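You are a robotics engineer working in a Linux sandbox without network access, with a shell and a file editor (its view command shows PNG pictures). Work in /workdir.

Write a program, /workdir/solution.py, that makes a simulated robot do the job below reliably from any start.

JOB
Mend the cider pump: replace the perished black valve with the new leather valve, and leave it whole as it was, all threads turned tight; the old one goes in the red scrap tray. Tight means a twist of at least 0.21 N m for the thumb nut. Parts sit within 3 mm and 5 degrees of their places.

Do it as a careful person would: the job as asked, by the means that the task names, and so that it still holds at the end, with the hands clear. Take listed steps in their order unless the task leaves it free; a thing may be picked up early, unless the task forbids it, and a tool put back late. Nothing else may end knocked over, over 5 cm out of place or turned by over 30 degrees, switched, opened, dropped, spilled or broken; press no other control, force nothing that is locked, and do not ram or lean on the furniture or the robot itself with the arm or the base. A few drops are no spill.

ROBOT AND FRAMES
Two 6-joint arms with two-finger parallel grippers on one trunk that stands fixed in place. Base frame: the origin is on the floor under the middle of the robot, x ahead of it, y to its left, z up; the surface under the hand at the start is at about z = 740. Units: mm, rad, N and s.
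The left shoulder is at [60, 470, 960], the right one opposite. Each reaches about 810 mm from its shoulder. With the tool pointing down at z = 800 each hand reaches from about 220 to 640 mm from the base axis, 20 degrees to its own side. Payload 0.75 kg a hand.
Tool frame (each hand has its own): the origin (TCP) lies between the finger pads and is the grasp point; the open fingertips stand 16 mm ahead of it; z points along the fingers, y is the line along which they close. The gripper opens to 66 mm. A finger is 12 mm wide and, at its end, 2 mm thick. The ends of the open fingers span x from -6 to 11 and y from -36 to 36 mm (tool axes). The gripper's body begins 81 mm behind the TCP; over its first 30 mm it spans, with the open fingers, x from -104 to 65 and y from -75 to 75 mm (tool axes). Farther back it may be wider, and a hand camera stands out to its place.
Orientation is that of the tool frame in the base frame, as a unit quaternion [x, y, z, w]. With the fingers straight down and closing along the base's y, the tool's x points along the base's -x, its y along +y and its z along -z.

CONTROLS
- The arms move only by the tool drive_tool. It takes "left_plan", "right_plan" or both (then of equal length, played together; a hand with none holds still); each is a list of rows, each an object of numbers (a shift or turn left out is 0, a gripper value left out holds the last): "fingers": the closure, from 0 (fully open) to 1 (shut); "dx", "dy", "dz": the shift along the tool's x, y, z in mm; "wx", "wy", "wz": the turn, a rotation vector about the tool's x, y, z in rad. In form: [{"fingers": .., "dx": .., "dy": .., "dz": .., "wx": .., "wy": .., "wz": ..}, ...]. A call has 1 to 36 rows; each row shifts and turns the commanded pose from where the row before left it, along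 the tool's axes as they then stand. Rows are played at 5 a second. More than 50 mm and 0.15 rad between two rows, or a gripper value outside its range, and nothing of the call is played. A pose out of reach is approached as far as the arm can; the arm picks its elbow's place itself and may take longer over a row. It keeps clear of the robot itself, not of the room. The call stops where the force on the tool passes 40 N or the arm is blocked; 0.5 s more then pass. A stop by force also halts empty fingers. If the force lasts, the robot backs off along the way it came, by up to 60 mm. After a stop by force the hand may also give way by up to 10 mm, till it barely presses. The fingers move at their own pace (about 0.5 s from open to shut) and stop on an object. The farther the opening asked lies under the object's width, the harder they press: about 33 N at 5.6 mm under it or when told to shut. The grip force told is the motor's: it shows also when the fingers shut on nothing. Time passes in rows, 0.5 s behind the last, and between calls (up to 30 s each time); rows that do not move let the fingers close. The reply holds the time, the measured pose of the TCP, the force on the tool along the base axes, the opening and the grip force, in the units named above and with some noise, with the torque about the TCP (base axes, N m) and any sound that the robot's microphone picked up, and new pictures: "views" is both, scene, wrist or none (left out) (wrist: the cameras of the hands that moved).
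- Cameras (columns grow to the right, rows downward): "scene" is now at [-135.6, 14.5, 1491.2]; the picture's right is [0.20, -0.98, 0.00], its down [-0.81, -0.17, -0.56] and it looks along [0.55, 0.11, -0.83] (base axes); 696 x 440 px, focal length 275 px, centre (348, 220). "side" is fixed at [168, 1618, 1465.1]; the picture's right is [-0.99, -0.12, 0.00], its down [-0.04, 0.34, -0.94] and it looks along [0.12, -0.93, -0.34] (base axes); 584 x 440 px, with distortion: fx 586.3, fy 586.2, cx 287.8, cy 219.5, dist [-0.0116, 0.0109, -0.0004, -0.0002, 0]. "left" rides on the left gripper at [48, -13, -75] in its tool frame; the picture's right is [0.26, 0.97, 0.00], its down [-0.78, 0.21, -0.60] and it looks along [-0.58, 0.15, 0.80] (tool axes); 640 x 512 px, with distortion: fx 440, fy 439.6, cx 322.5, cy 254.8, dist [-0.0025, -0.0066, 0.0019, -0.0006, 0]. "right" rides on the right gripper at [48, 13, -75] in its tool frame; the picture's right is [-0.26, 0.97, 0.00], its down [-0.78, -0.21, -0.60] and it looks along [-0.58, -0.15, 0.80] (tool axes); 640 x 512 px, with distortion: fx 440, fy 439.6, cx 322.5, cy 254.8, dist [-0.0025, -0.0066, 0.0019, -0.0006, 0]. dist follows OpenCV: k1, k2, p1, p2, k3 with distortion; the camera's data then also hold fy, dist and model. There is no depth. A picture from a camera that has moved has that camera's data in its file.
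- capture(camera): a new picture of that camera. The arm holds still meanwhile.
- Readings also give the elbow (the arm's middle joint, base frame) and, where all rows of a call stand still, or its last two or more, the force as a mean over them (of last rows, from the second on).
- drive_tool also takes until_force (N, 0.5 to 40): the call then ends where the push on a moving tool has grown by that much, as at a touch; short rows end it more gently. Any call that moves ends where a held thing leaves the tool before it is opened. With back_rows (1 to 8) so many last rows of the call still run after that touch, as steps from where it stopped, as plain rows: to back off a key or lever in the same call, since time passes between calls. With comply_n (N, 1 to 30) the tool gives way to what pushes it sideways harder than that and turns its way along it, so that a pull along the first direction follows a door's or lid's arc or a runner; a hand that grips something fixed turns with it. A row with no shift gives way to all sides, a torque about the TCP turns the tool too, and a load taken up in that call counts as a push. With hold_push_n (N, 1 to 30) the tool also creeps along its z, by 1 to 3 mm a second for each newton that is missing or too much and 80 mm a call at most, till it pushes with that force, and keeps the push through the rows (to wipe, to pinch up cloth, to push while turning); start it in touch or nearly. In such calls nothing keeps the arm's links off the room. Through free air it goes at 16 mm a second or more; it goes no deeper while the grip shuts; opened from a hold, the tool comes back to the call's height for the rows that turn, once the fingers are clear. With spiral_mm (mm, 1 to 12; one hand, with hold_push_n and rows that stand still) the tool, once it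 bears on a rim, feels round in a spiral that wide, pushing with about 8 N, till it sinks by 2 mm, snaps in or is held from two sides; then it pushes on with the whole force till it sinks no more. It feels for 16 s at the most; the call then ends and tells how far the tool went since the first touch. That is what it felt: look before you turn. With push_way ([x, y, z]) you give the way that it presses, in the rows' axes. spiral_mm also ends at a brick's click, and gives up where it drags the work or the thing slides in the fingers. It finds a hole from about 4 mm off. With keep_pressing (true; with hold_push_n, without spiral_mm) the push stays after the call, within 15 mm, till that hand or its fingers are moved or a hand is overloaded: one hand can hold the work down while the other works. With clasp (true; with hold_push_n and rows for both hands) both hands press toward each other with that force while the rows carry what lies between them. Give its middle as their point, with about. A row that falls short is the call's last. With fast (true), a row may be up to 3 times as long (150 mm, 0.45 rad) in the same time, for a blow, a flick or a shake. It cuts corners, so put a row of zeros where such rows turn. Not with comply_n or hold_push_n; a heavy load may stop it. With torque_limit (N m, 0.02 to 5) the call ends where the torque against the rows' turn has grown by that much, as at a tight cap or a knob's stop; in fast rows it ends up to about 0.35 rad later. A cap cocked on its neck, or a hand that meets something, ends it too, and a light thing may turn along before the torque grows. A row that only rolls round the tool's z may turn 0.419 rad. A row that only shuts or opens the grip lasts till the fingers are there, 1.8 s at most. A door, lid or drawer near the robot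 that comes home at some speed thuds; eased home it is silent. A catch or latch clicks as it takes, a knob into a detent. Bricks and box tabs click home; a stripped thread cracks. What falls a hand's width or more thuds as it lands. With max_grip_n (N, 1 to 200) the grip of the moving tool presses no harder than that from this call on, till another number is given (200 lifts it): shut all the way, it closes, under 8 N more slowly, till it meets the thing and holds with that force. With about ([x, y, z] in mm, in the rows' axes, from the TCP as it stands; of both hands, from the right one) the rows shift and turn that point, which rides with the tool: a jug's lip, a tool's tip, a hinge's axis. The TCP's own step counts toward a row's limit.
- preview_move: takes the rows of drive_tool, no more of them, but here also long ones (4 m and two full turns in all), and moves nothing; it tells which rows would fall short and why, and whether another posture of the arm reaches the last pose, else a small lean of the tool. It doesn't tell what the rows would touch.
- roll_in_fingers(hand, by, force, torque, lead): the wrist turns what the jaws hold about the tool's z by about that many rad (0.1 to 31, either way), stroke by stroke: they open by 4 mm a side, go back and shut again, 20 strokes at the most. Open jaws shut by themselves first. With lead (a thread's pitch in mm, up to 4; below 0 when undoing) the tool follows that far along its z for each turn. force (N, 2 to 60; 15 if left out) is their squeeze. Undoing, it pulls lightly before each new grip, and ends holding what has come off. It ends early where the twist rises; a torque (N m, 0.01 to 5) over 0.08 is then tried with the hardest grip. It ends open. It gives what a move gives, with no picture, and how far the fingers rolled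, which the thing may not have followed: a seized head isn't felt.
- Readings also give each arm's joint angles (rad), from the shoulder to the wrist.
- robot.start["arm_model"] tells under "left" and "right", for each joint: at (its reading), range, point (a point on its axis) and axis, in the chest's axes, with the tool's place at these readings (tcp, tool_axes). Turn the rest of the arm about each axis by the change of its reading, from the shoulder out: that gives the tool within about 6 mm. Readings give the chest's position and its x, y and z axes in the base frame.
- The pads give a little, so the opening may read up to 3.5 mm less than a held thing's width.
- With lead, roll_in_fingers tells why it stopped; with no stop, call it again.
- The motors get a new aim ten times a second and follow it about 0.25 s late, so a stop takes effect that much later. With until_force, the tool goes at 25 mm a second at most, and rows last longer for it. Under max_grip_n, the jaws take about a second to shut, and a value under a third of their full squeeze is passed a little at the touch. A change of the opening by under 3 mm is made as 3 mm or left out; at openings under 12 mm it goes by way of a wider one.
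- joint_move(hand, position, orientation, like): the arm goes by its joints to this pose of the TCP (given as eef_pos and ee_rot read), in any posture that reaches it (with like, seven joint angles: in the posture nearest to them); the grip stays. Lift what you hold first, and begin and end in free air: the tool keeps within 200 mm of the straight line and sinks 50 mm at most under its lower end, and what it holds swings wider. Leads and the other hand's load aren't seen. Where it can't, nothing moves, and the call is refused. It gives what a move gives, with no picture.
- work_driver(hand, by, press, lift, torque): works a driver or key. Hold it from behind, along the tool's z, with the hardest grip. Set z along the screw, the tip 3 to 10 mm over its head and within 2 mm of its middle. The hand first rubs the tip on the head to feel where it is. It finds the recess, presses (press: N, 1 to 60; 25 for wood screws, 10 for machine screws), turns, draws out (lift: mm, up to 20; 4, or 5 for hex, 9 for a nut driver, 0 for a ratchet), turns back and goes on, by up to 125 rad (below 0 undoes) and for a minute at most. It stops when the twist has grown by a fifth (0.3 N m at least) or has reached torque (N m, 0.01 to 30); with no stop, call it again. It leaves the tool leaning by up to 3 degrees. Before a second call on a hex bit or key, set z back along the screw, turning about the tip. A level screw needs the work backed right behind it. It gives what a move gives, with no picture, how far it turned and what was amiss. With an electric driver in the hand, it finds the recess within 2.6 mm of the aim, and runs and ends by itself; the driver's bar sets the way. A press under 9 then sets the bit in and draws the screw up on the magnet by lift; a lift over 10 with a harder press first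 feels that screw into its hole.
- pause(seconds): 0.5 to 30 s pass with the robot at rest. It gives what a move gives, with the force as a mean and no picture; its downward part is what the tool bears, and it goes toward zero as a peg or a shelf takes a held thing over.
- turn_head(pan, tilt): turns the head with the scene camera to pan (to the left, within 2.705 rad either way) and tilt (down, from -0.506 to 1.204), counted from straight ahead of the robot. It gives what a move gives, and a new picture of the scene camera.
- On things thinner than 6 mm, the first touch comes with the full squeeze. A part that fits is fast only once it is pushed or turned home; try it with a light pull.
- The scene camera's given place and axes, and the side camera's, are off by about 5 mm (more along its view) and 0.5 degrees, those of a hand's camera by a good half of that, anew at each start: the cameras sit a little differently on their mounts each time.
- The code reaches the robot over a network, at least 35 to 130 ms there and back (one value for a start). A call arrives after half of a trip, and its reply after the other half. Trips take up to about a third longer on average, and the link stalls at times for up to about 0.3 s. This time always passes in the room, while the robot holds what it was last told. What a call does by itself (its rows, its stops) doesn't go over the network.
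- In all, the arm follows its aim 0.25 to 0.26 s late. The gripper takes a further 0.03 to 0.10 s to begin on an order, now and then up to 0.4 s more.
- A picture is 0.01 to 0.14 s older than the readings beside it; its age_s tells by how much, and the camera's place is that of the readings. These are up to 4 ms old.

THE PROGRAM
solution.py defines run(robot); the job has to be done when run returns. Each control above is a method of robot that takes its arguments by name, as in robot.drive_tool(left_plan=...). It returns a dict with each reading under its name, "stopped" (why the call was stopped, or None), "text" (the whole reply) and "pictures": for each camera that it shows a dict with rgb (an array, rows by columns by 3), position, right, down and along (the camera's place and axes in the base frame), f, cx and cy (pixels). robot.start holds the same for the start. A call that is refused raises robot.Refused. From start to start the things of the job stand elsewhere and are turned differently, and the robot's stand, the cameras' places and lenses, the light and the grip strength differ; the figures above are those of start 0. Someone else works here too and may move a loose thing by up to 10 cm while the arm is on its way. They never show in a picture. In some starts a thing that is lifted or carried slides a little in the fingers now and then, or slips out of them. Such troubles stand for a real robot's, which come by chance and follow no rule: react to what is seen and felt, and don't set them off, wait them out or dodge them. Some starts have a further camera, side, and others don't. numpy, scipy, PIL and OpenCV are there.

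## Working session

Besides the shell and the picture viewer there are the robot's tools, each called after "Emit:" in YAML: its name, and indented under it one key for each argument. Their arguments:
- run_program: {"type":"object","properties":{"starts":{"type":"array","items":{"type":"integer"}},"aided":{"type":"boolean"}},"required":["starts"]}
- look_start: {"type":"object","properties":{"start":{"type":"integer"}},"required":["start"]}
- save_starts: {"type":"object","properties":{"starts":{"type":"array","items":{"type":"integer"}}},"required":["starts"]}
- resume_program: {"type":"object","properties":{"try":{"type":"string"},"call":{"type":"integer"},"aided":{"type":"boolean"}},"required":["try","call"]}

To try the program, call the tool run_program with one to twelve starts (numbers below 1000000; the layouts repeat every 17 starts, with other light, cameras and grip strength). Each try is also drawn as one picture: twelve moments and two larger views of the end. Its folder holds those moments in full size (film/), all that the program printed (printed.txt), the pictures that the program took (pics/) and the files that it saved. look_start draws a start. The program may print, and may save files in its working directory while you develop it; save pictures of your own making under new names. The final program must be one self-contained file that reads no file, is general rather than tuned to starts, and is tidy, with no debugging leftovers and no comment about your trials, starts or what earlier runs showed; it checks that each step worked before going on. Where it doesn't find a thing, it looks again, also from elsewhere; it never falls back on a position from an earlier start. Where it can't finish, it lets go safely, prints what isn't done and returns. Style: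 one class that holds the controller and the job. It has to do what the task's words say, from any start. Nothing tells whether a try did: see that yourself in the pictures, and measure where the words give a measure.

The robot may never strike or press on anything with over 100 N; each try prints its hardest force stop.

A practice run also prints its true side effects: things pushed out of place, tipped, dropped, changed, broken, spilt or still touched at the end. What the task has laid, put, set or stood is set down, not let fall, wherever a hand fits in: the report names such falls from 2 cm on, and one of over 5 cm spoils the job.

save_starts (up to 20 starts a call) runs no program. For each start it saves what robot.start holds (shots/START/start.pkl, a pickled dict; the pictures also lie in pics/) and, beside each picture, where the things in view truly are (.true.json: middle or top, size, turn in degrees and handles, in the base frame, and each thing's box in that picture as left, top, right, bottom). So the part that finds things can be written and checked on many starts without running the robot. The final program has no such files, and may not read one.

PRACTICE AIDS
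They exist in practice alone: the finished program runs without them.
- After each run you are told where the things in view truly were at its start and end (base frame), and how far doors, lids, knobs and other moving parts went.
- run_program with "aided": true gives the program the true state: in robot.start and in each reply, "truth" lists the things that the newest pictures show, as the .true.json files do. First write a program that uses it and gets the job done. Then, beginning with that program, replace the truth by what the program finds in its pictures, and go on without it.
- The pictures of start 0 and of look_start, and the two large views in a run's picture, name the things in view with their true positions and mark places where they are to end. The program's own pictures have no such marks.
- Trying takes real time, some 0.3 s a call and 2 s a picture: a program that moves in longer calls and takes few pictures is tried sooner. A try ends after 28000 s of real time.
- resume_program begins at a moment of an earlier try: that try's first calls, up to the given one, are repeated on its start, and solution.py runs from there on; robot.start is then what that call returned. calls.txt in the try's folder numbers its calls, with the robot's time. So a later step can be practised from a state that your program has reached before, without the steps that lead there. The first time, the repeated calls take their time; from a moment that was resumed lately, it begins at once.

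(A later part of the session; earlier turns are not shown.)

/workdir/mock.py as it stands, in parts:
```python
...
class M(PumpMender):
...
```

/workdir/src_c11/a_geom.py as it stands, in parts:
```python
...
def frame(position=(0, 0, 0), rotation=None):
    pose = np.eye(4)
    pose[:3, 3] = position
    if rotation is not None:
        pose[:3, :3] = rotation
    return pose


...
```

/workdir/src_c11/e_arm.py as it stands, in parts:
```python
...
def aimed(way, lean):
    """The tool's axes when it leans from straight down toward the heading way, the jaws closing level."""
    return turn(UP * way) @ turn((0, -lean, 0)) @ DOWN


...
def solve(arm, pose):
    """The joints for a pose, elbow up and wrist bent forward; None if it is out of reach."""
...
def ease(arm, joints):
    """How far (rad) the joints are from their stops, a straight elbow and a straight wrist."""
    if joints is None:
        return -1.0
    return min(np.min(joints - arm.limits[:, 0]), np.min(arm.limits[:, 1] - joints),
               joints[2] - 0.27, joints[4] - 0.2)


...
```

```bash
cd /workdir; for r in 18 24 30; do awk '/STEP 10 /,/STEP 11 /' runs/042_start$r/dev.txt | grep -E "head|plunger ok|settle|slide to (50|-2)" | tail -n +4 | cut -c1-150 | sed 's/true/\t/;s/  */ /g' | head -22; echo; done
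```

```text
 #915 t1293 v141 plunger ok q0.91 c1.00 n95 d [0. 0.4 0. ] tilt 0.2 err [ 3.5 -0.5 3.6] 	 [275.0, 449.0, 802.0] yaw -80 tilt 0
 #917 t1296 settle x1 [ 0. -0.2 -0.1] [ 0.1 -0.5 0.9]
 #922 t1300 v142 plunger ok q0.90 c1.00 n90 d [-0.2 0.1 0.6] tilt 0.8 err [ 3.2 -0.4 3.3] 	 [274.0, 448.0, 825.0] yaw -80 tilt 0
 #925 t1308 v143 plunger ok q0.86 c1.00 n89 d [0.1 0.2 0.1] tilt 0.1 err [-1.2 -0.5 1.6] 	 [463.0, 54.0, 974.0] yaw -61 tilt 1
 #927 t1313 v144 plunger ok q0.66 c0.53 n404 d [ 0.4 1. -0.9] tilt 0.6 err [ 0.4 -1. 0.3] 	 [464.0, 54.0, 975.0] yaw -61 tilt 1
 #930 t1318 v145 plunger ok q0.77 c0.68 n335 d [-0.1 0.2 -0.2] tilt 0.6 err [ 0.7 -0.1 0.1] 	 [464.0, 53.0, 975.0] yaw -61 tilt 1
 #939 t1328 settle x6 [-0.9 -0.7 1.1] [-0.7 -0.7 0.9]
 #948 t1338 slide to 50 x9: 50.5 aside [-0.2 -0.6 0. ] [-1.3 0.6] F [6.9, -5.1, -2.0]
 #958 t1348 slide to -2 x10: 1.8 aside [ 0.2 -0.8 -0.3] [-3. 3.3] F [5.3, -4.5, 0.8]
 #959 t1348 v146 head ok q0.72 c0.64 n227 d [471.1 45.3 903.7] tilt 1.0 err [-1.7 0.6 0.5] 	 [451.0, 41.0, 916.0] yaw -62 tilt 0
 #968 t1357 v147 plunger ok q0.78 c0.65 n327 d [ 0.5 -0.8 -1.1] tilt 1.8 err [ 0.8 -0.1 -0.3] 	 [462.0, 53.0, 952.0] yaw -61 tilt 2
 #970 t1361 v148 plunger ok q0.73 c0.54 n407 d [-0.4 -0.1 0.7] tilt 2.0 err [ 0.6 -0.1 0.4] 	 [461.0, 53.0, 952.0] yaw -61 tilt 2
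 #977 t1369 settle x6 [ 1.1 -1.2 1.8] [ 0.6 0.4 -0. ]
 #984 t1376 slide to 50 x7: 50.8 aside [ 0.3 -0.6 -0.1] [-0. 0.3] F [-4.3, 2.9, -1.2]
 #993 t1386 slide to -2 x9: 4.9 aside [-0.2 -1.4 0.5] [-1.2 1.7] F [-7.5, 8.0, 5.0]
 #994 t1386 v149 head ok q0.70 c0.56 n283 d [470.3 49.1 896.5] tilt 1.9 err [ 0.6 1.5 -0.4] 	 [448.0, 44.0, 910.0] yaw -62 tilt 1
 #1003 t1394 v150 plunger ok q0.72 c0.56 n399 d [ 0. -0.6 -1.1] tilt 1.6 err [ 0.6 -0.3 -0.6] 	 [462.0, 55.0, 952.0] yaw -60 tilt 1
 #1005 t1398 v151 plunger ok q0.72 c0.76 n395 d [ 0. -0.4 0.1] tilt 1.7 err [ 0.3 -0.7 -0.5] 	 [462.0, 55.0, 952.0] yaw -60 tilt 1
 #1013 t1408 settle x6 [ 0.2 -1.7 2.8] [ 0.7 -0.1 -0.3]
 #1016 t1411 slide to 50 x3: 49.7 aside [ 0.1 -0.2 0.6] [-0.8 -0.6] F [-3.0, 1.8, -3.5]
 #1025 t1420 slide to -2 x9: 1.7 aside [-0. -1.3 0.3] [-1.8 2. ] F [-5.9, 6.3, 4.0]
 #1026 t1420 v152 head ok q0.66 c0.61 n258 d [470.8 48. 885.3] tilt 0.8 err [ 1.1 -0.2 -1. ] 	 [448.0, 44.0, 899.0] yaw -62 tilt 0

 #551 t838 v90 plunger ok q0.89 c1.00 n102 d [-0.3 -0.2 0.4] tilt 0.2 err [2.5 1.7 0.9] 	 [283.0, 284.0, 802.0] yaw -92 tilt 0
 #553 t841 settle x1 [ 0.5 0.2 -0.4] [-0.3 0. -0.1]
 #560 t847 v91 plunger ok q0.86 c1.00 n95 d [-0.1 -0.1 0.6] tilt 0.3 err [1.9 1.2 1.6] 	 [284.0, 287.0, 825.0] yaw -92 tilt 1
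 #563 t854 v92 plunger ok q0.95 c1.00 n95 d [ 1.2 0.4 -0. ] tilt 0.6 err [ 0.7 -0.8 0.3] 	 [376.0, 75.0, 973.0] yaw -129 tilt 0
 #565 t858 v93 plunger ok q0.79 c0.67 n286 d [-1.4 -0.8 0.7] tilt 0.4 err [-0.4 -1.3 1.1] 	 [377.0, 75.0, 973.0] yaw -129 tilt 0
 #567 t862 v94 plunger ok q0.77 c0.58 n389 d [ 0.6 1.6 -1.1] tilt 0.1 err [0.4 0.7 0. ] 	 [377.0, 74.0, 973.0] yaw -129 tilt 0
 #576 t872 settle x6 [-0.6 0.4 0.3] [-0.2 -1. -0.6]
 #585 t881 slide to 50 x9: 51.0 aside [-0.7 -1.2 -0.3] [-1.1 0.8] F [-0.3, 0.9, -5.2]
 #594 t890 slide to -2 x9: 1.5 aside [-0.4 0.4 -0.3] [-4.3 0.7] F [2.8, -8.3, 0.2]
 #595 t890 v95 head ok q0.74 c0.55 n225 d [377.3 65. 901.6] tilt 0.8 err [-0.5 2.2 -1.7] 	 [363.0, 81.0, 916.0] yaw -129 tilt 1
 #603 t898 v96 plunger ok q0.80 c0.64 n379 d [1.2 0.2 0.2] tilt 0.7 err [-0.6 0.7 0.1] 	 [375.0, 72.0, 953.0] yaw -131 tilt 1
 #606 t903 v97 plunger ok q0.83 c0.62 n264 d [ 0. -0.2 0.1] tilt 0.7 err [-0.3 0. 0.3] 	 [375.0, 72.0, 955.0] yaw -131 tilt 1
 #608 t906 settle x1 [ 0.1 -0.5 -1.3] [-0.2 -0. -0.2]
 #616 t914 slide to 50 x8: 50.2 aside [-0.3 0. -0.7] [-1.3 0.8] F [-0.3, 1.4, 0.5]
 #625 t923 slide to -2 x9: 0.4 aside [ 0.1 -0.1 -0.5] [-1.8 0.9] F [-1.4, 4.2, 1.7]
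 #626 t923 v98 head ok q0.81 c0.61 n154 d [377.4 64.4 896. ] tilt 0.5 err [ 0.6 -0.4 -0.3] 	 [362.0, 83.0, 909.0] yaw -129 tilt 1
 #634 t930 v99 plunger ok q0.82 c0.60 n265 d [-0.2 -1.1 0.4] tilt 1.0 err [-0.8 -0.5 0.7] 	 [375.0, 72.0, 953.0] yaw -132 tilt 1
 #637 t936 v100 plunger ok q0.81 c0.61 n380 d [ 1.2 1.3 -0.7] tilt 1.0 err [0.1 0. 0.1] 	 [375.0, 73.0, 954.0] yaw -132 tilt 1
 #642 t942 settle x4 [-0.1 0.5 0.1] [ 0.5 -0.2 0.1]
 #646 t946 slide to 50 x4: 49.9 aside [-0.9 -0.6 -0.2] [-0.3 -0.6] F [-0.1, 3.1, -4.1]
 #655 t955 slide to -2 x9: 0.2 aside [-0.7 -0.5 -1. ] [-1.9 0.2] F [-1.9, 5.5, 1.7]
 #656 t955 v101 head ok q0.77 c0.58 n234 d [376.1 65. 885.3] tilt 0.4 err [-0.6 0.2 -1.1] 	 [362.0, 83.0, 899.0] yaw -129 tilt 0

 #545 t837 v89 plunger ok q0.90 c1.00 n95 d [-0.2 -0.2 0.1] tilt 0.2 err [0.5 0.2 0.5] 	 [286.0, -245.0, 802.0] yaw -19 tilt 0
 #547 t840 settle x1 [ 0.1 -0.3 0.1] [-0.1 -0.3 -0.1]
 #553 t845 v90 plunger ok q0.87 c1.00 n91 d [0.5 0.4 1. ] tilt 1.4 err [ 1.4 -0.4 0.6] 	 [285.0, -245.0, 824.0] yaw -18 tilt 1
 #556 t852 v91 plunger ok q0.73 c1.00 n91 d [ 0.1 -0.3 -0.1] tilt 0.4 err [ 0.5 -0.2 1.5] 	 [420.0, -35.0, 974.0] yaw -45 tilt 1
 #558 t857 v92 plunger ok q0.66 c0.57 n457 d [-1.5 -0.2 -0.3] tilt 1.6 err [0.3 0.9 1.2] 	 [421.0, -33.0, 975.0] yaw -45 tilt 0
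 #560 t862 v93 plunger ok q0.59 c0.52 n336 d [-0.1 -0.6 -0.4] tilt 1.4 err [0.2 0.6 1. ] 	 [421.0, -33.0, 975.0] yaw -45 tilt 0
 #570 t872 settle x6 [-0.7 -0.3 -2.1] [1.1 0.1 0. ]
 #578 t881 slide to 50 x8: 49.5 aside [ 0.8 -0.5 -0.4] [ 0.6 -1.1] F [4.2, 3.5, -1.7]
 #587 t890 slide to -2 x9: 0.6 aside [ 0.5 -0.6 -0.3] [-0. -2.2] F [-2.5, -3.8, 1.4]
 #588 t890 v94 head ok q0.75 c0.51 n202 d [419.3 -31.8 896.6] tilt 0.1 err [1.8 0.1 0.1] 	 [407.0, -46.0, 909.0] yaw -44 tilt 0
 #598 t901 v95 plunger ok q0.78 c0.49 n364 d [-0.4 0.3 -0.1] tilt 1.2 err [-0.4 0.3 0.2] 	 [420.0, -35.0, 957.0] yaw -45 tilt 2
 #600 t905 v96 plunger ok q0.68 c0.72 n444 d [ 1. -0.9 -0.5] tilt 1.4 err [ 0.7 0. -0.2] 	 [420.0, -35.0, 958.0] yaw -45 tilt 2
 #608 t914 settle x6 [-0. 0.5 0.4] [-0.1 -0.5 0.6]
 #613 t919 slide to 50 x5: 49.7 aside [ 0.5 -0.7 -0.4] [-0. -0.1] F [7.7, 5.1, -2.8]
 #622 t928 slide to -2 x9: -0.1 aside [ 0.4 -0.8 -1. ] [ 0.5 -1.9] F [-1.2, -0.6, -4.6]
 #623 t928 v97 head ok q0.69 c0.70 n271 d [417.9 -33.6 895.1] tilt 0.6 err [-0.6 -1.8 -1.6] 	 [408.0, -46.0, 909.0] yaw -44 tilt 1
 #631 t937 v98 plunger ok q0.74 c0.67 n447 d [ 0. -0.2 -0.2] tilt 1.6 err [ 0.4 0.7 -0.5] 	 [419.0, -36.0, 954.0] yaw -45 tilt 2
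 #633 t941 v99 plunger ok q0.76 c0.47 n360 d [0.2 0.4 0.2] tilt 1.9 err [0.4 1. 0.1] 	 [419.0, -36.0, 955.0] yaw -45 tilt 2
 #634 t942 settle x0 [ 0.1 -0.2 -0.6] [-0.7 0.3 0.1]
 #640 t948 slide to 50 x6: 49.4 aside [ 0.1 -0.3 -0.7] [-0.8 -0.6] F [-2.1, -1.3, -3.6]
 #652 t961 slide to -2 x12: 0.4 aside [ 0.7 -0.4 -1.2] [-1.4 -1.5] F [-4.3, -2.4, -0.1]
 #653 t961 v100 head ok q0.75 c0.48 n228 d [419.2 -32.7 885.1] tilt 0.7 err [ 0.9 -0.7 -1.2] 	 [408.0, -46.0, 899.0] yaw -44 tilt 0
```

```bash
cd /workdir; sed -n 60,228p src/d_view.py; sed -n 260,280p src/d_view.py; cat dbg.py
```

```text
def best_peak(strength, score, offsets):
    """For each row the offset, between samples, of the peak of strength with the best score."""
    peak = (strength[:, 1:-1] >= strength[:, 2:]) & (strength[:, 1:-1] > strength[:, :-2])
    score = score[:, 1:-1] * peak
    rows, at = np.arange(len(score)), score.argmax(1) + 1
    a, b, c = strength[rows, at - 1], strength[rows, at], strength[rows, at + 1]
    shift = np.clip(0.5 * (a - c) / (a - 2 * b + c - 1e-6), -1, 1) * (offsets[1] - offsets[0])
    return offsets[at] + shift, b * (score.max(1) > 0)


# ---------------------------------------------------------------- the fingers, as the hand camera sees them

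FINGER_BACK, FINGER_TIP_BACK = (-26.15, 6.65, -50.0), (-2.07, -0.07, 16.34)
FINGER_TIP_FRONT, FINGER_FRONT = (8.14, 0.02, 16.52), (17.05, 22.3, -30.0)
FINGER_TIP_OUTER = (8.14, 1.38, 16.06)
FINGER_ROOT = [(22, 7, -42), (22, 60, -42), (-26, 7, -50), (-26, 60, -50), (20, 7, -64), (20, 60, -64)]


def finger_points(points, width, side):
    return (np.array(points, float) + (0, width / 2, 0)) * (1, side, 1)


def calibrate(picture, mount, width):
    """The hand camera's pose in the tool frame, from the straight edges of the open fingers."""
    points, tangents = [], []
    for side in (-1, 1):
        corner = FINGER_TIP_OUTER if side * mount[1, 3] > 0 else FINGER_TIP_FRONT
        for ends, span in (((FINGER_BACK, FINGER_TIP_BACK), (0.1, 0.95, 30)),
                           ((FINGER_TIP_BACK, FINGER_TIP_FRONT), (0.2, 0.8, 12)),
                           ((corner, FINGER_FRONT), (0.06, 0.7, 25))):
            a, b = finger_points(ends, width, side)
            points.append(a + np.linspace(*span)[:, None] * (b - a))
            tangents.append(np.tile(unit(b - a) * side, (span[2], 1)))
    points, tangents = np.vstack(points), np.vstack(tangents)
    view = make_view(picture, mount)
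    bright = cv2.GaussianBlur(view.rgb.astype(np.float32), (0, 0), 0.8).max(2)
    spread = np.array([3, 3, 3, 0.004, 0.004, 0.004])
    step = np.zeros(6)
    for reach in (45, 30, 20, 12, 6, 3):
        view.pose = nudged(mount, step, mount[:3, 3])
        pixels, normals = image_normals(view, points, tangents)
        offsets = np.arange(-reach - 4, reach + 4.1, 0.5)
        values = profiles(bright, pixels, normals, offsets)
        rise = values[:, 8:-4] - values[:, 4:-8]
        shift, strength = best_peak(rise, rise * (values[:, :-12] < 70), offsets[6:-6])
        good = (strength > 15) & pick(view.free, pixels)
        found = pixels + shift[:, None] * normals

        def misfit(trial):
            view.pose = nudged(mount, trial, mount[:3, 3])
            return np.r_[((project(view, points) - found) * normals).sum(1)[good], trial / spread]

        step = least_squares(misfit, step, loss='cauchy', f_scale=max(1, reach / 5), x_scale=spread).x
    return nudged(mount, step, mount[:3, 3]), np.sum(np.abs(misfit(step)[:-6]) < 1.2) / len(points)


def mask_fingers(view, mount, width):
    """Marks the fingers' share of a hand camera's picture as not free."""
    tool_view = Record(pose=mount, focal=view.focal, centre=view.centre)
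    mask = np.zeros(view.free.shape, np.uint8)
    blade = [FINGER_BACK, FINGER_TIP_BACK, FINGER_TIP_FRONT, FINGER_TIP_OUTER, FINGER_FRONT, (-29, 7.4, -58),
             (20, 29, -45), (18, 7, -58)]
    for side in (-1, 1):
        for piece in (blade, FINGER_ROOT):
            corners = project(tool_view, finger_points(piece, width, side))
            cv2.fillConvexPoly(mask, cv2.convexHull(np.rint(corners).astype(np.int32)), 1)
    view.free &= cv2.dilate(mask, np.ones((9, 9), np.uint8)) == 0


# ---------------------------------------------------------------- fitting a part's outline to a picture

def visible_outline(view, solids, pose, others, pixel_spacing):
    eye = view.pose[:3, 3]
    middle = apply(pose, middle_of(solids))
    spacing = pixel_spacing * np.linalg.norm(middle - eye) / view.focal[0]
    points, tangents = outline(solids, apply(inverse(pose), eye), spacing)
    keep = pick(view.free, project(view, apply(pose, points)))
    points, tangents = points[keep], tangents[keep]
    rays = apply(pose, points) - eye
    depth, _ = cast([(solids, pose)] + list(others), eye, rays)
    keep = (1 - depth) * np.linalg.norm(rays, axis=1) < 0.8
    return points[keep], tangents[keep]


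def firmness(aside, up, tilt, yaw):
    """The weight of a guess from which a pose may stray by so much."""
    return np.diag(np.array([aside, aside, up, tilt, tilt, yaw]) ** -2.0)


def refine(view, solids, pose, guess, prior, others, reaches):
    """Draws the outline onto the picture's edges; prior is the weight of the guess."""
    middle = middle_of(solids)
    result = Record(pose=pose, quality=0.0, count=0, weight=prior)
    for reach in reaches:
        points, tangents = visible_outline(view, solids, pose, others, 5.0)
        if len(points) < 15:
            return Record(pose=pose, quality=0.0, count=0, weight=result.weight)
        pixels, normals = image_normals(view, apply(pose, points), tangents @ pose[:3, :3].T)
        offsets = np.arange(-reach - 1.5, reach + 1.6, 0.5)
        values = profiles(view.tone, pixels, normals, offsets)
        rise = np.linalg.norm(values[:, 2:] - values[:, :-2], axis=2)
        offsets = offsets[1:-1]
        shift, strength = best_peak(rise, np.minimum(rise, 25) * np.exp(-(offsets / reach) ** 2), offsets)
        found, trust = pixels + shift[:, None] * normals, np.clip((strength - 3) / 9, 0, 1)
        for _ in range(3):
            spots, pivot = apply(pose, points), apply(pose, middle)
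            here = project(view, spots)
            error = ((found - here) * normals).sum(1)
            slope = np.column_stack([((project(view, spots + 0.01 * axis) - here) * normals).sum(1) / 0.01
                                     for axis in np.eye(3)])
            slope = np.hstack([slope, np.cross(spots - pivot, slope)])
            share = 0.25 * trust / (1 + (error / max(0.8, reach / 3)) ** 2)
            weight = slope.T @ (slope * share[:, None]) + prior
            pull = slope.T @ (share * error) - prior @ gap(guess, pose, middle)
            pose = nudged(pose, np.linalg.solve(weight, pull), pivot)
        near = np.abs(error) < np.maximum(1.5, 0.55 * view.focal[0] / apply(inverse(view.pose), spots)[:, 2])
        result = Record(pose=pose, quality=float(np.mean(trust * near)), count=len(points), weight=weight)
    return result


# For each stuff that has a colour of its own: log(green / red), log(blue / green), and how far each may stray.
HUES = {GREEN: (0.25, -0.18, 0.22, 0.2), COPPER: (-0.65, -0.42, 0.25, 0.2), BRASS: (-0.34, -0.66, 0.25, 0.22),
        LEATHER: (-0.3, -0.45, 0.14, 0.1), RED: (-0.9, -0.11, 0.4, 0.2)}
EDGE_WAYS = 8


def clues(view):
    """Maps from 0 to 1 of the edges in each of their ways, followed by one for the colour of each stuff."""
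    if view.clues is None:
        soft = cv2.GaussianBlur(view.tone, (0, 0), 1.8)
        across, down = cv2.Sobel(soft, -1, 1, 0) / 40, cv2.Sobel(soft, -1, 0, 1) / 40
        edges = np.stack([np.minimum(np.linalg.norm(across * np.cos(way) + down * np.sin(way), axis=2), 1)
                          for way in np.arange(EDGE_WAYS) * np.pi / EDGE_WAYS], -1)
        edges = np.maximum(edges - 0.6 * np.roll(edges, EDGE_WAYS // 2, -1), 0)
        rgb = (soft / 16) ** 2 + 6
        u, v = np.log(rgb[..., 1] / rgb[..., 0]), np.log(rgb[..., 2] / rgb[..., 1])
        colours = np.zeros(u.shape + (RUBBER + 1,), np.float32)
        for stuff, (u0, v0, du, dv) in HUES.items():
            colours[..., stuff] = np.clip(2 - 2 * np.hypot((u - u0) / du, (v - v0) / dv), 0, 1)
        colours[..., RUBBER] = np.clip((110 - rgb.max(2)) / 40, 0, 1)
        view.clues = np.where(view.free[..., None], np.dstack([edges, colours]), 0.1).astype(np.float32)
    return view.clues


def probes(view, solids, pose, others):
    """The points at which a part should show edges and colours, with the clue and the share of each."""
    eye = view.pose[:3, 3]
    points, tangents = visible_outline(view, solids, pose, others, 7.0)
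    _, normals = image_normals(view, apply(pose, points), tangents @ pose[:3, :3].T)
    ways = np.rint(np.arctan2(normals[:, 1], normals[:, 0]) * EDGE_WAYS / np.pi).astype(int) % EDGE_WAYS
    corners = project(view, apply(pose, skin(solids, 40)))
    low, high = np.maximum(corners.min(0), 0), np.minimum(corners.max(0), view.rgb.shape[1::-1])
    pixels = np.stack(np.meshgrid(*np.linspace(low, high, 24).T), -1).reshape(-1, 2)
    rays = rays_of(view, pixels[pick(view.free, pixels)])
    depth, stuff = cast([(solids, pose)], eye, rays)
    keep = (depth < cast(others, eye, rays)[0]) & np.isin(stuff, [*HUES, RUBBER])
    shares = np.r_[np.full(len(ways), 1 / max(len(ways), 1)), np.full(keep.sum(), 0.6 / max(keep.sum(), 1))]
    return (np.vstack([apply(pose, points), eye + rays[keep] * depth[keep, None]]),
            np.r_[ways, EDGE_WAYS + stuff[keep]], shares)


def agreement(view, pixels, layers, shares):
    maps = clues(view)
    columns = np.clip(np.rint(pixels[..., 0]).astype(int), 0, maps.shape[1] - 1)
    rows = np.clip(np.rint(pixels[..., 1]).astype(int), 0, maps.shape[0] - 1)
    return maps[rows, columns, layers] @ shares




def fit(view, solids, guess, prior, others=(), reach=0, tries=3):
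    """The pose of a part near the guess, searched up to reach pixels away, and how well it fits."""
    starts = [guess]
    middle = apply(guess, middle_of(solids))
    depth = apply(inverse(view.pose), middle)[2]
    for shift in likely_shifts(view, solids, guess, others, reach, tries) if reach else []:
        starts.append(frame(view.pose[:3, :2] @ (shift * depth / view.focal)) @ guess)
    rough = [refine(view, solids, start, guess, prior, others, (10, 8, 6, 4)) for start in starts]
    most = max(1, max(result.count for result in rough))
    strays = [gap(guess, result.pose, middle_of(solids)) for result in rough]
    best = rough[np.argmax([result.quality * np.sqrt(result.count / most) * np.exp(-stray @ prior @ stray / 50)
                            for result, stray in zip(rough, strays)])]
    best = refine(view, solids, best.pose, guess, prior, others, (5, 4, 3, 2.5))
    points, layers, _ = probes(view, solids, best.pose, others)
    coloured = layers >= EDGE_WAYS
    best.colour = agreement(view, project(view, points), layers, coloured / coloured.sum()) if coloured.any() else 1.0
    return best

import pickle,json,glob,sys,os,time
for _f in sorted(glob.glob('/workdir/src/[a-l]_*.py')): exec(open(_f).read())
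from mont import mont
np.set_printoptions(suppress=True,linewidth=200,precision=2)
def readpose(r,h): return frame(r[h+'_eef_pos'],Rotation.from_quat(r[h+'_ee_rot']).as_matrix())
def draw(v,items,sc=1,gam=0.7,sp=4):
    im=cv2.resize((255*(v.rgb[...,::-1]/255.)**gam).astype(np.uint8),None,fx=sc,fy=sc,interpolation=cv2.INTER_CUBIC)
    fr=cv2.resize(v.free.astype(np.uint8),None,fx=sc,fy=sc,interpolation=cv2.INTER_NEAREST)==0
    im[...,0][fr]=np.minimum(im[...,0][fr].astype(int)+50,255)
    for k,(S,M) in enumerate(items):
        P,T=visible_outline(v,S,M,[it for j,it in enumerate(items) if j!=k],sp)
        for p in (project(v,apply(M,P))+0.5)*sc-0.5: cv2.circle(im,tuple(int(c*16) for c in p),12,[(255,0,255),(0,255,0),(255,255,0),(0,0,255)][k%4],-1,cv2.LINE_AA,4)
    return im
```

```bash
cd /workdir; cat > t44.py <<'E'
from mock import *
m=M(0);arm=m.arms['left'];print(arm.limits.round(2).tolist())
for lean,z in((1.57,815),(1.3,800),(1.1,795),(0.8,755),(-0.3,768),(-0.5,768)):
    print('lean',lean)
    for y in (0,160,300,440):
        print(' y',y,' '.join('%d:'%x+''.join('#' if ease(arm,solve(arm,frame((x,y,z),aimed(w,lean))))>.15 else '.' for w in np.arange(-8,8)*np.pi/8) for x in (285,365,445,525)))
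E
python3 t44.py; python3 jumps.py 041 2>&1 | cut -c1-170 | head -30
```

```text
[[-3.05, 3.05], [-1.82, 1.22], [0.03, 3.11], [-3.05, 3.05], [-1.83, 2.2], [-3.05, 3.05]]
lean 1.57
 y 0 285:...#...##....... 365:...##..#........ 445:....#..#........ 525:................
 y 160 285:.##......##..... 365:..##.....#...... 445:....#...##...... 525:.....#..#.......
 y 300 285:.##..#..#..##... 365:..##......##.... 445:...##.....##.... 525:....##...##.....
 y 440 285:......#..##..... 365:...#...#.#..##.. 445:....##.....##... 525:.....#....##....
lean 1.3
 y 0 285:..###..##....... 365:...##..##....... 445:....##.##....... 525:.....#.#........
 y 160 285:.###....####.... 365:..###...###..... 445:...###..###..... 525:....##..##......
 y 300 285:.##..####..##... 365:.###......###... 445:...##....###.... 525:....##...##.....
 y 440 285:......#..#...... 365:..###..#.#..###. 445:...###.....###.. 525:....###...###...
lean 1.1
 y 0 285:..###.####...... 365:...##.###....... 445:....##.##....... 525:.....#.#........
 y 160 285:####....#####... 365:.####...####.... 445:...###..###..... 525:....##..##......
 y 300 285:.###......###... 365:#####....#####.. 445:..####...####... 525:...####.####....
 y 440 285:......#..#...... 365:..###......####. 445:..####....#####. 525:....###..####...
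lean 0.8
 y 0 285:..###.####...... 365:...##..##....... 445:....#..##....... 525:.....#.#........
 y 160 285:#####..######..# 365:######.######... 445:..####.####..... 525:....##..##......
 y 300 285:.###......###... 365:#####....#####.. 445:.######.######.. 525:...####.####....
 y 440 285:...#..##.#..##.. 365:..####.....####. 445:.######...#####. 525:...#####.#####..
lean -0.3
 y 0 285:#####.#######.## 365:###......####### 445:#...........##.# 525:................
 y 160 285:#############..# 365:##############.# 445:##############.# 525:####......######
 y 300 285:.############... 365:.#############.. 445:###############. 525:###############.
 y 440 285:...###########.. 365:..############.. 445:..#############. 525:.###############
lean -0.5
 y 0 285:###.....#####..# 365:##........###### 445:#..........###.# 525:................
 y 160 285:#############... 365:#############... 445:#####....#####.. 525:###........#####
 y 300 285:##############.. 365:.#############.. 445:.#############.. 525:.#####...######.
 y 440 285:################ 365:..#############. 445:..#############. 525:..#############.
041_start18 {0: 0, 1: 20, 2: 115, 3: 606, 4: 641, 5: 661}
      #654 STOP stopped in row 2 (left hand): the held thing left the tool; the commanded pose is now the measured
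041_start20 {0: 0, 1: 20, 2: 131, 3: 229, 4: 265, 5: 295, 6: 330, 7: 369, 8: 429, 9: 469, 10: 557}
041_start22 {0: 0, 1: 20, 2: 125, 3: 265, 4: 298, 5: 328, 6: 359, 7: 399, 8: 431, 9: 464, 10: 515, 11: 563, 12: 594, 13: 632, 14: 743}
     foot #761..#775 [374  69 822]->[367  70 822] t0
041_start24 {0: 0, 1: 20, 2: 123, 3: 232, 4: 264, 5: 294, 6: 325, 7: 355, 8: 419, 9: 458}
     barrel #294..#299 [378 286 790]->[465 310 790] t0
     tray #342..#351 [ 559 -157  752]->[ 549 -156  752] t0
     barrel #371..#391 [465 316 793]->[474 349 795] t43
     barrel #391..#395 [474 349 795]->[648 273 767] t90
     first nut #391..#395 [449 249 749]->[464 179 753] t90
041_start25 {0: 0, 1: 20, 2: 118, 3: 322, 4: 365, 5: 401, 6: 432, 7: 463, 8: 498, 9: 533, 10: 606, 11: 687}
041_start26 {0: 0, 1: 20, 2: 124, 3: 239, 4: 274, 5: 307, 6: 336, 7: 377, 8: 418, 9: 452, 10: 499}
041_start30 {0: 0, 1: 20, 2: 132, 3: 244, 4: 277, 5: 313, 6: 347, 7: 384, 8: 417, 9: 454, 10: 506, 11: 561, 12: 595, 13: 630, 14: 762}
     foot #769..#786 [419 -33 822]->[428 -36 822] t0
      #780 STOP stopped in row 3 (right hand): the held thing left the tool; the commanded pose is now the measure
041_start33 {0: 0, 1: 20, 2: 136, 3: 237, 4: 271, 5: 308, 6: 340, 7: 372, 8: 411, 9: 447, 10: 519, 11: 574, 12: 603, 13: 632, 14: 744}
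      #230 STOP stopped in row 10 (right hand): the held thing left the tool; the commanded pose is now the measur
```

```bash
cd /workdir && ls && wc -l src/*.py
```

```text
V.pkl
__pycache__
dbg.py
dev.py
e1.py
e11.py
e2.py
e3.py
errs.pkl
errs2.pkl
exp.py
exp_base.py
fing.pkl
jumps.py
lay.py
m0.txt
m1.txt
mk.sh
mock.py
mont.py
pics
rep.py
runs
shots
show.py
solution.py
src
src_c11
src_c5
src_c7
src_c8
src_c9
src_old
start0
stats.py
t1.py
t10.py
t11.py
t12.py
t13.py
t14.py
t15.py
t16.py
t17.py
t18.py
t19.py
t2.py
t20.py
t21.py
t22.py
t23.py
t24.py
t25.py
t26.py
t27.py
t28.py
t29.py
t3.py
t30.py
t31.py
t32.py
t33.py
t34.py
t35.py
t36.py
t37.py
t38.py
t39.py
t4.py
t40.py
t41.py
t42.py
t43.py
t44.py
t45.py
t46.py
t5.py
t6.py
t7.py
t8.py
t9.py
trk.py
v
x1.py
x2.py
x3.py
   82 src/a_geom.py
  144 src/b_solid.py
   80 src/c_parts.py
  279 src/d_view.py
  166 src/e_arm.py
   80 src/f_body.py
  218 src/m_core.py
  260 src/n_world.py
  176 src/o_plan.py
  398 src/p_job.py
    4 src/z_run.py
 1887 total
```

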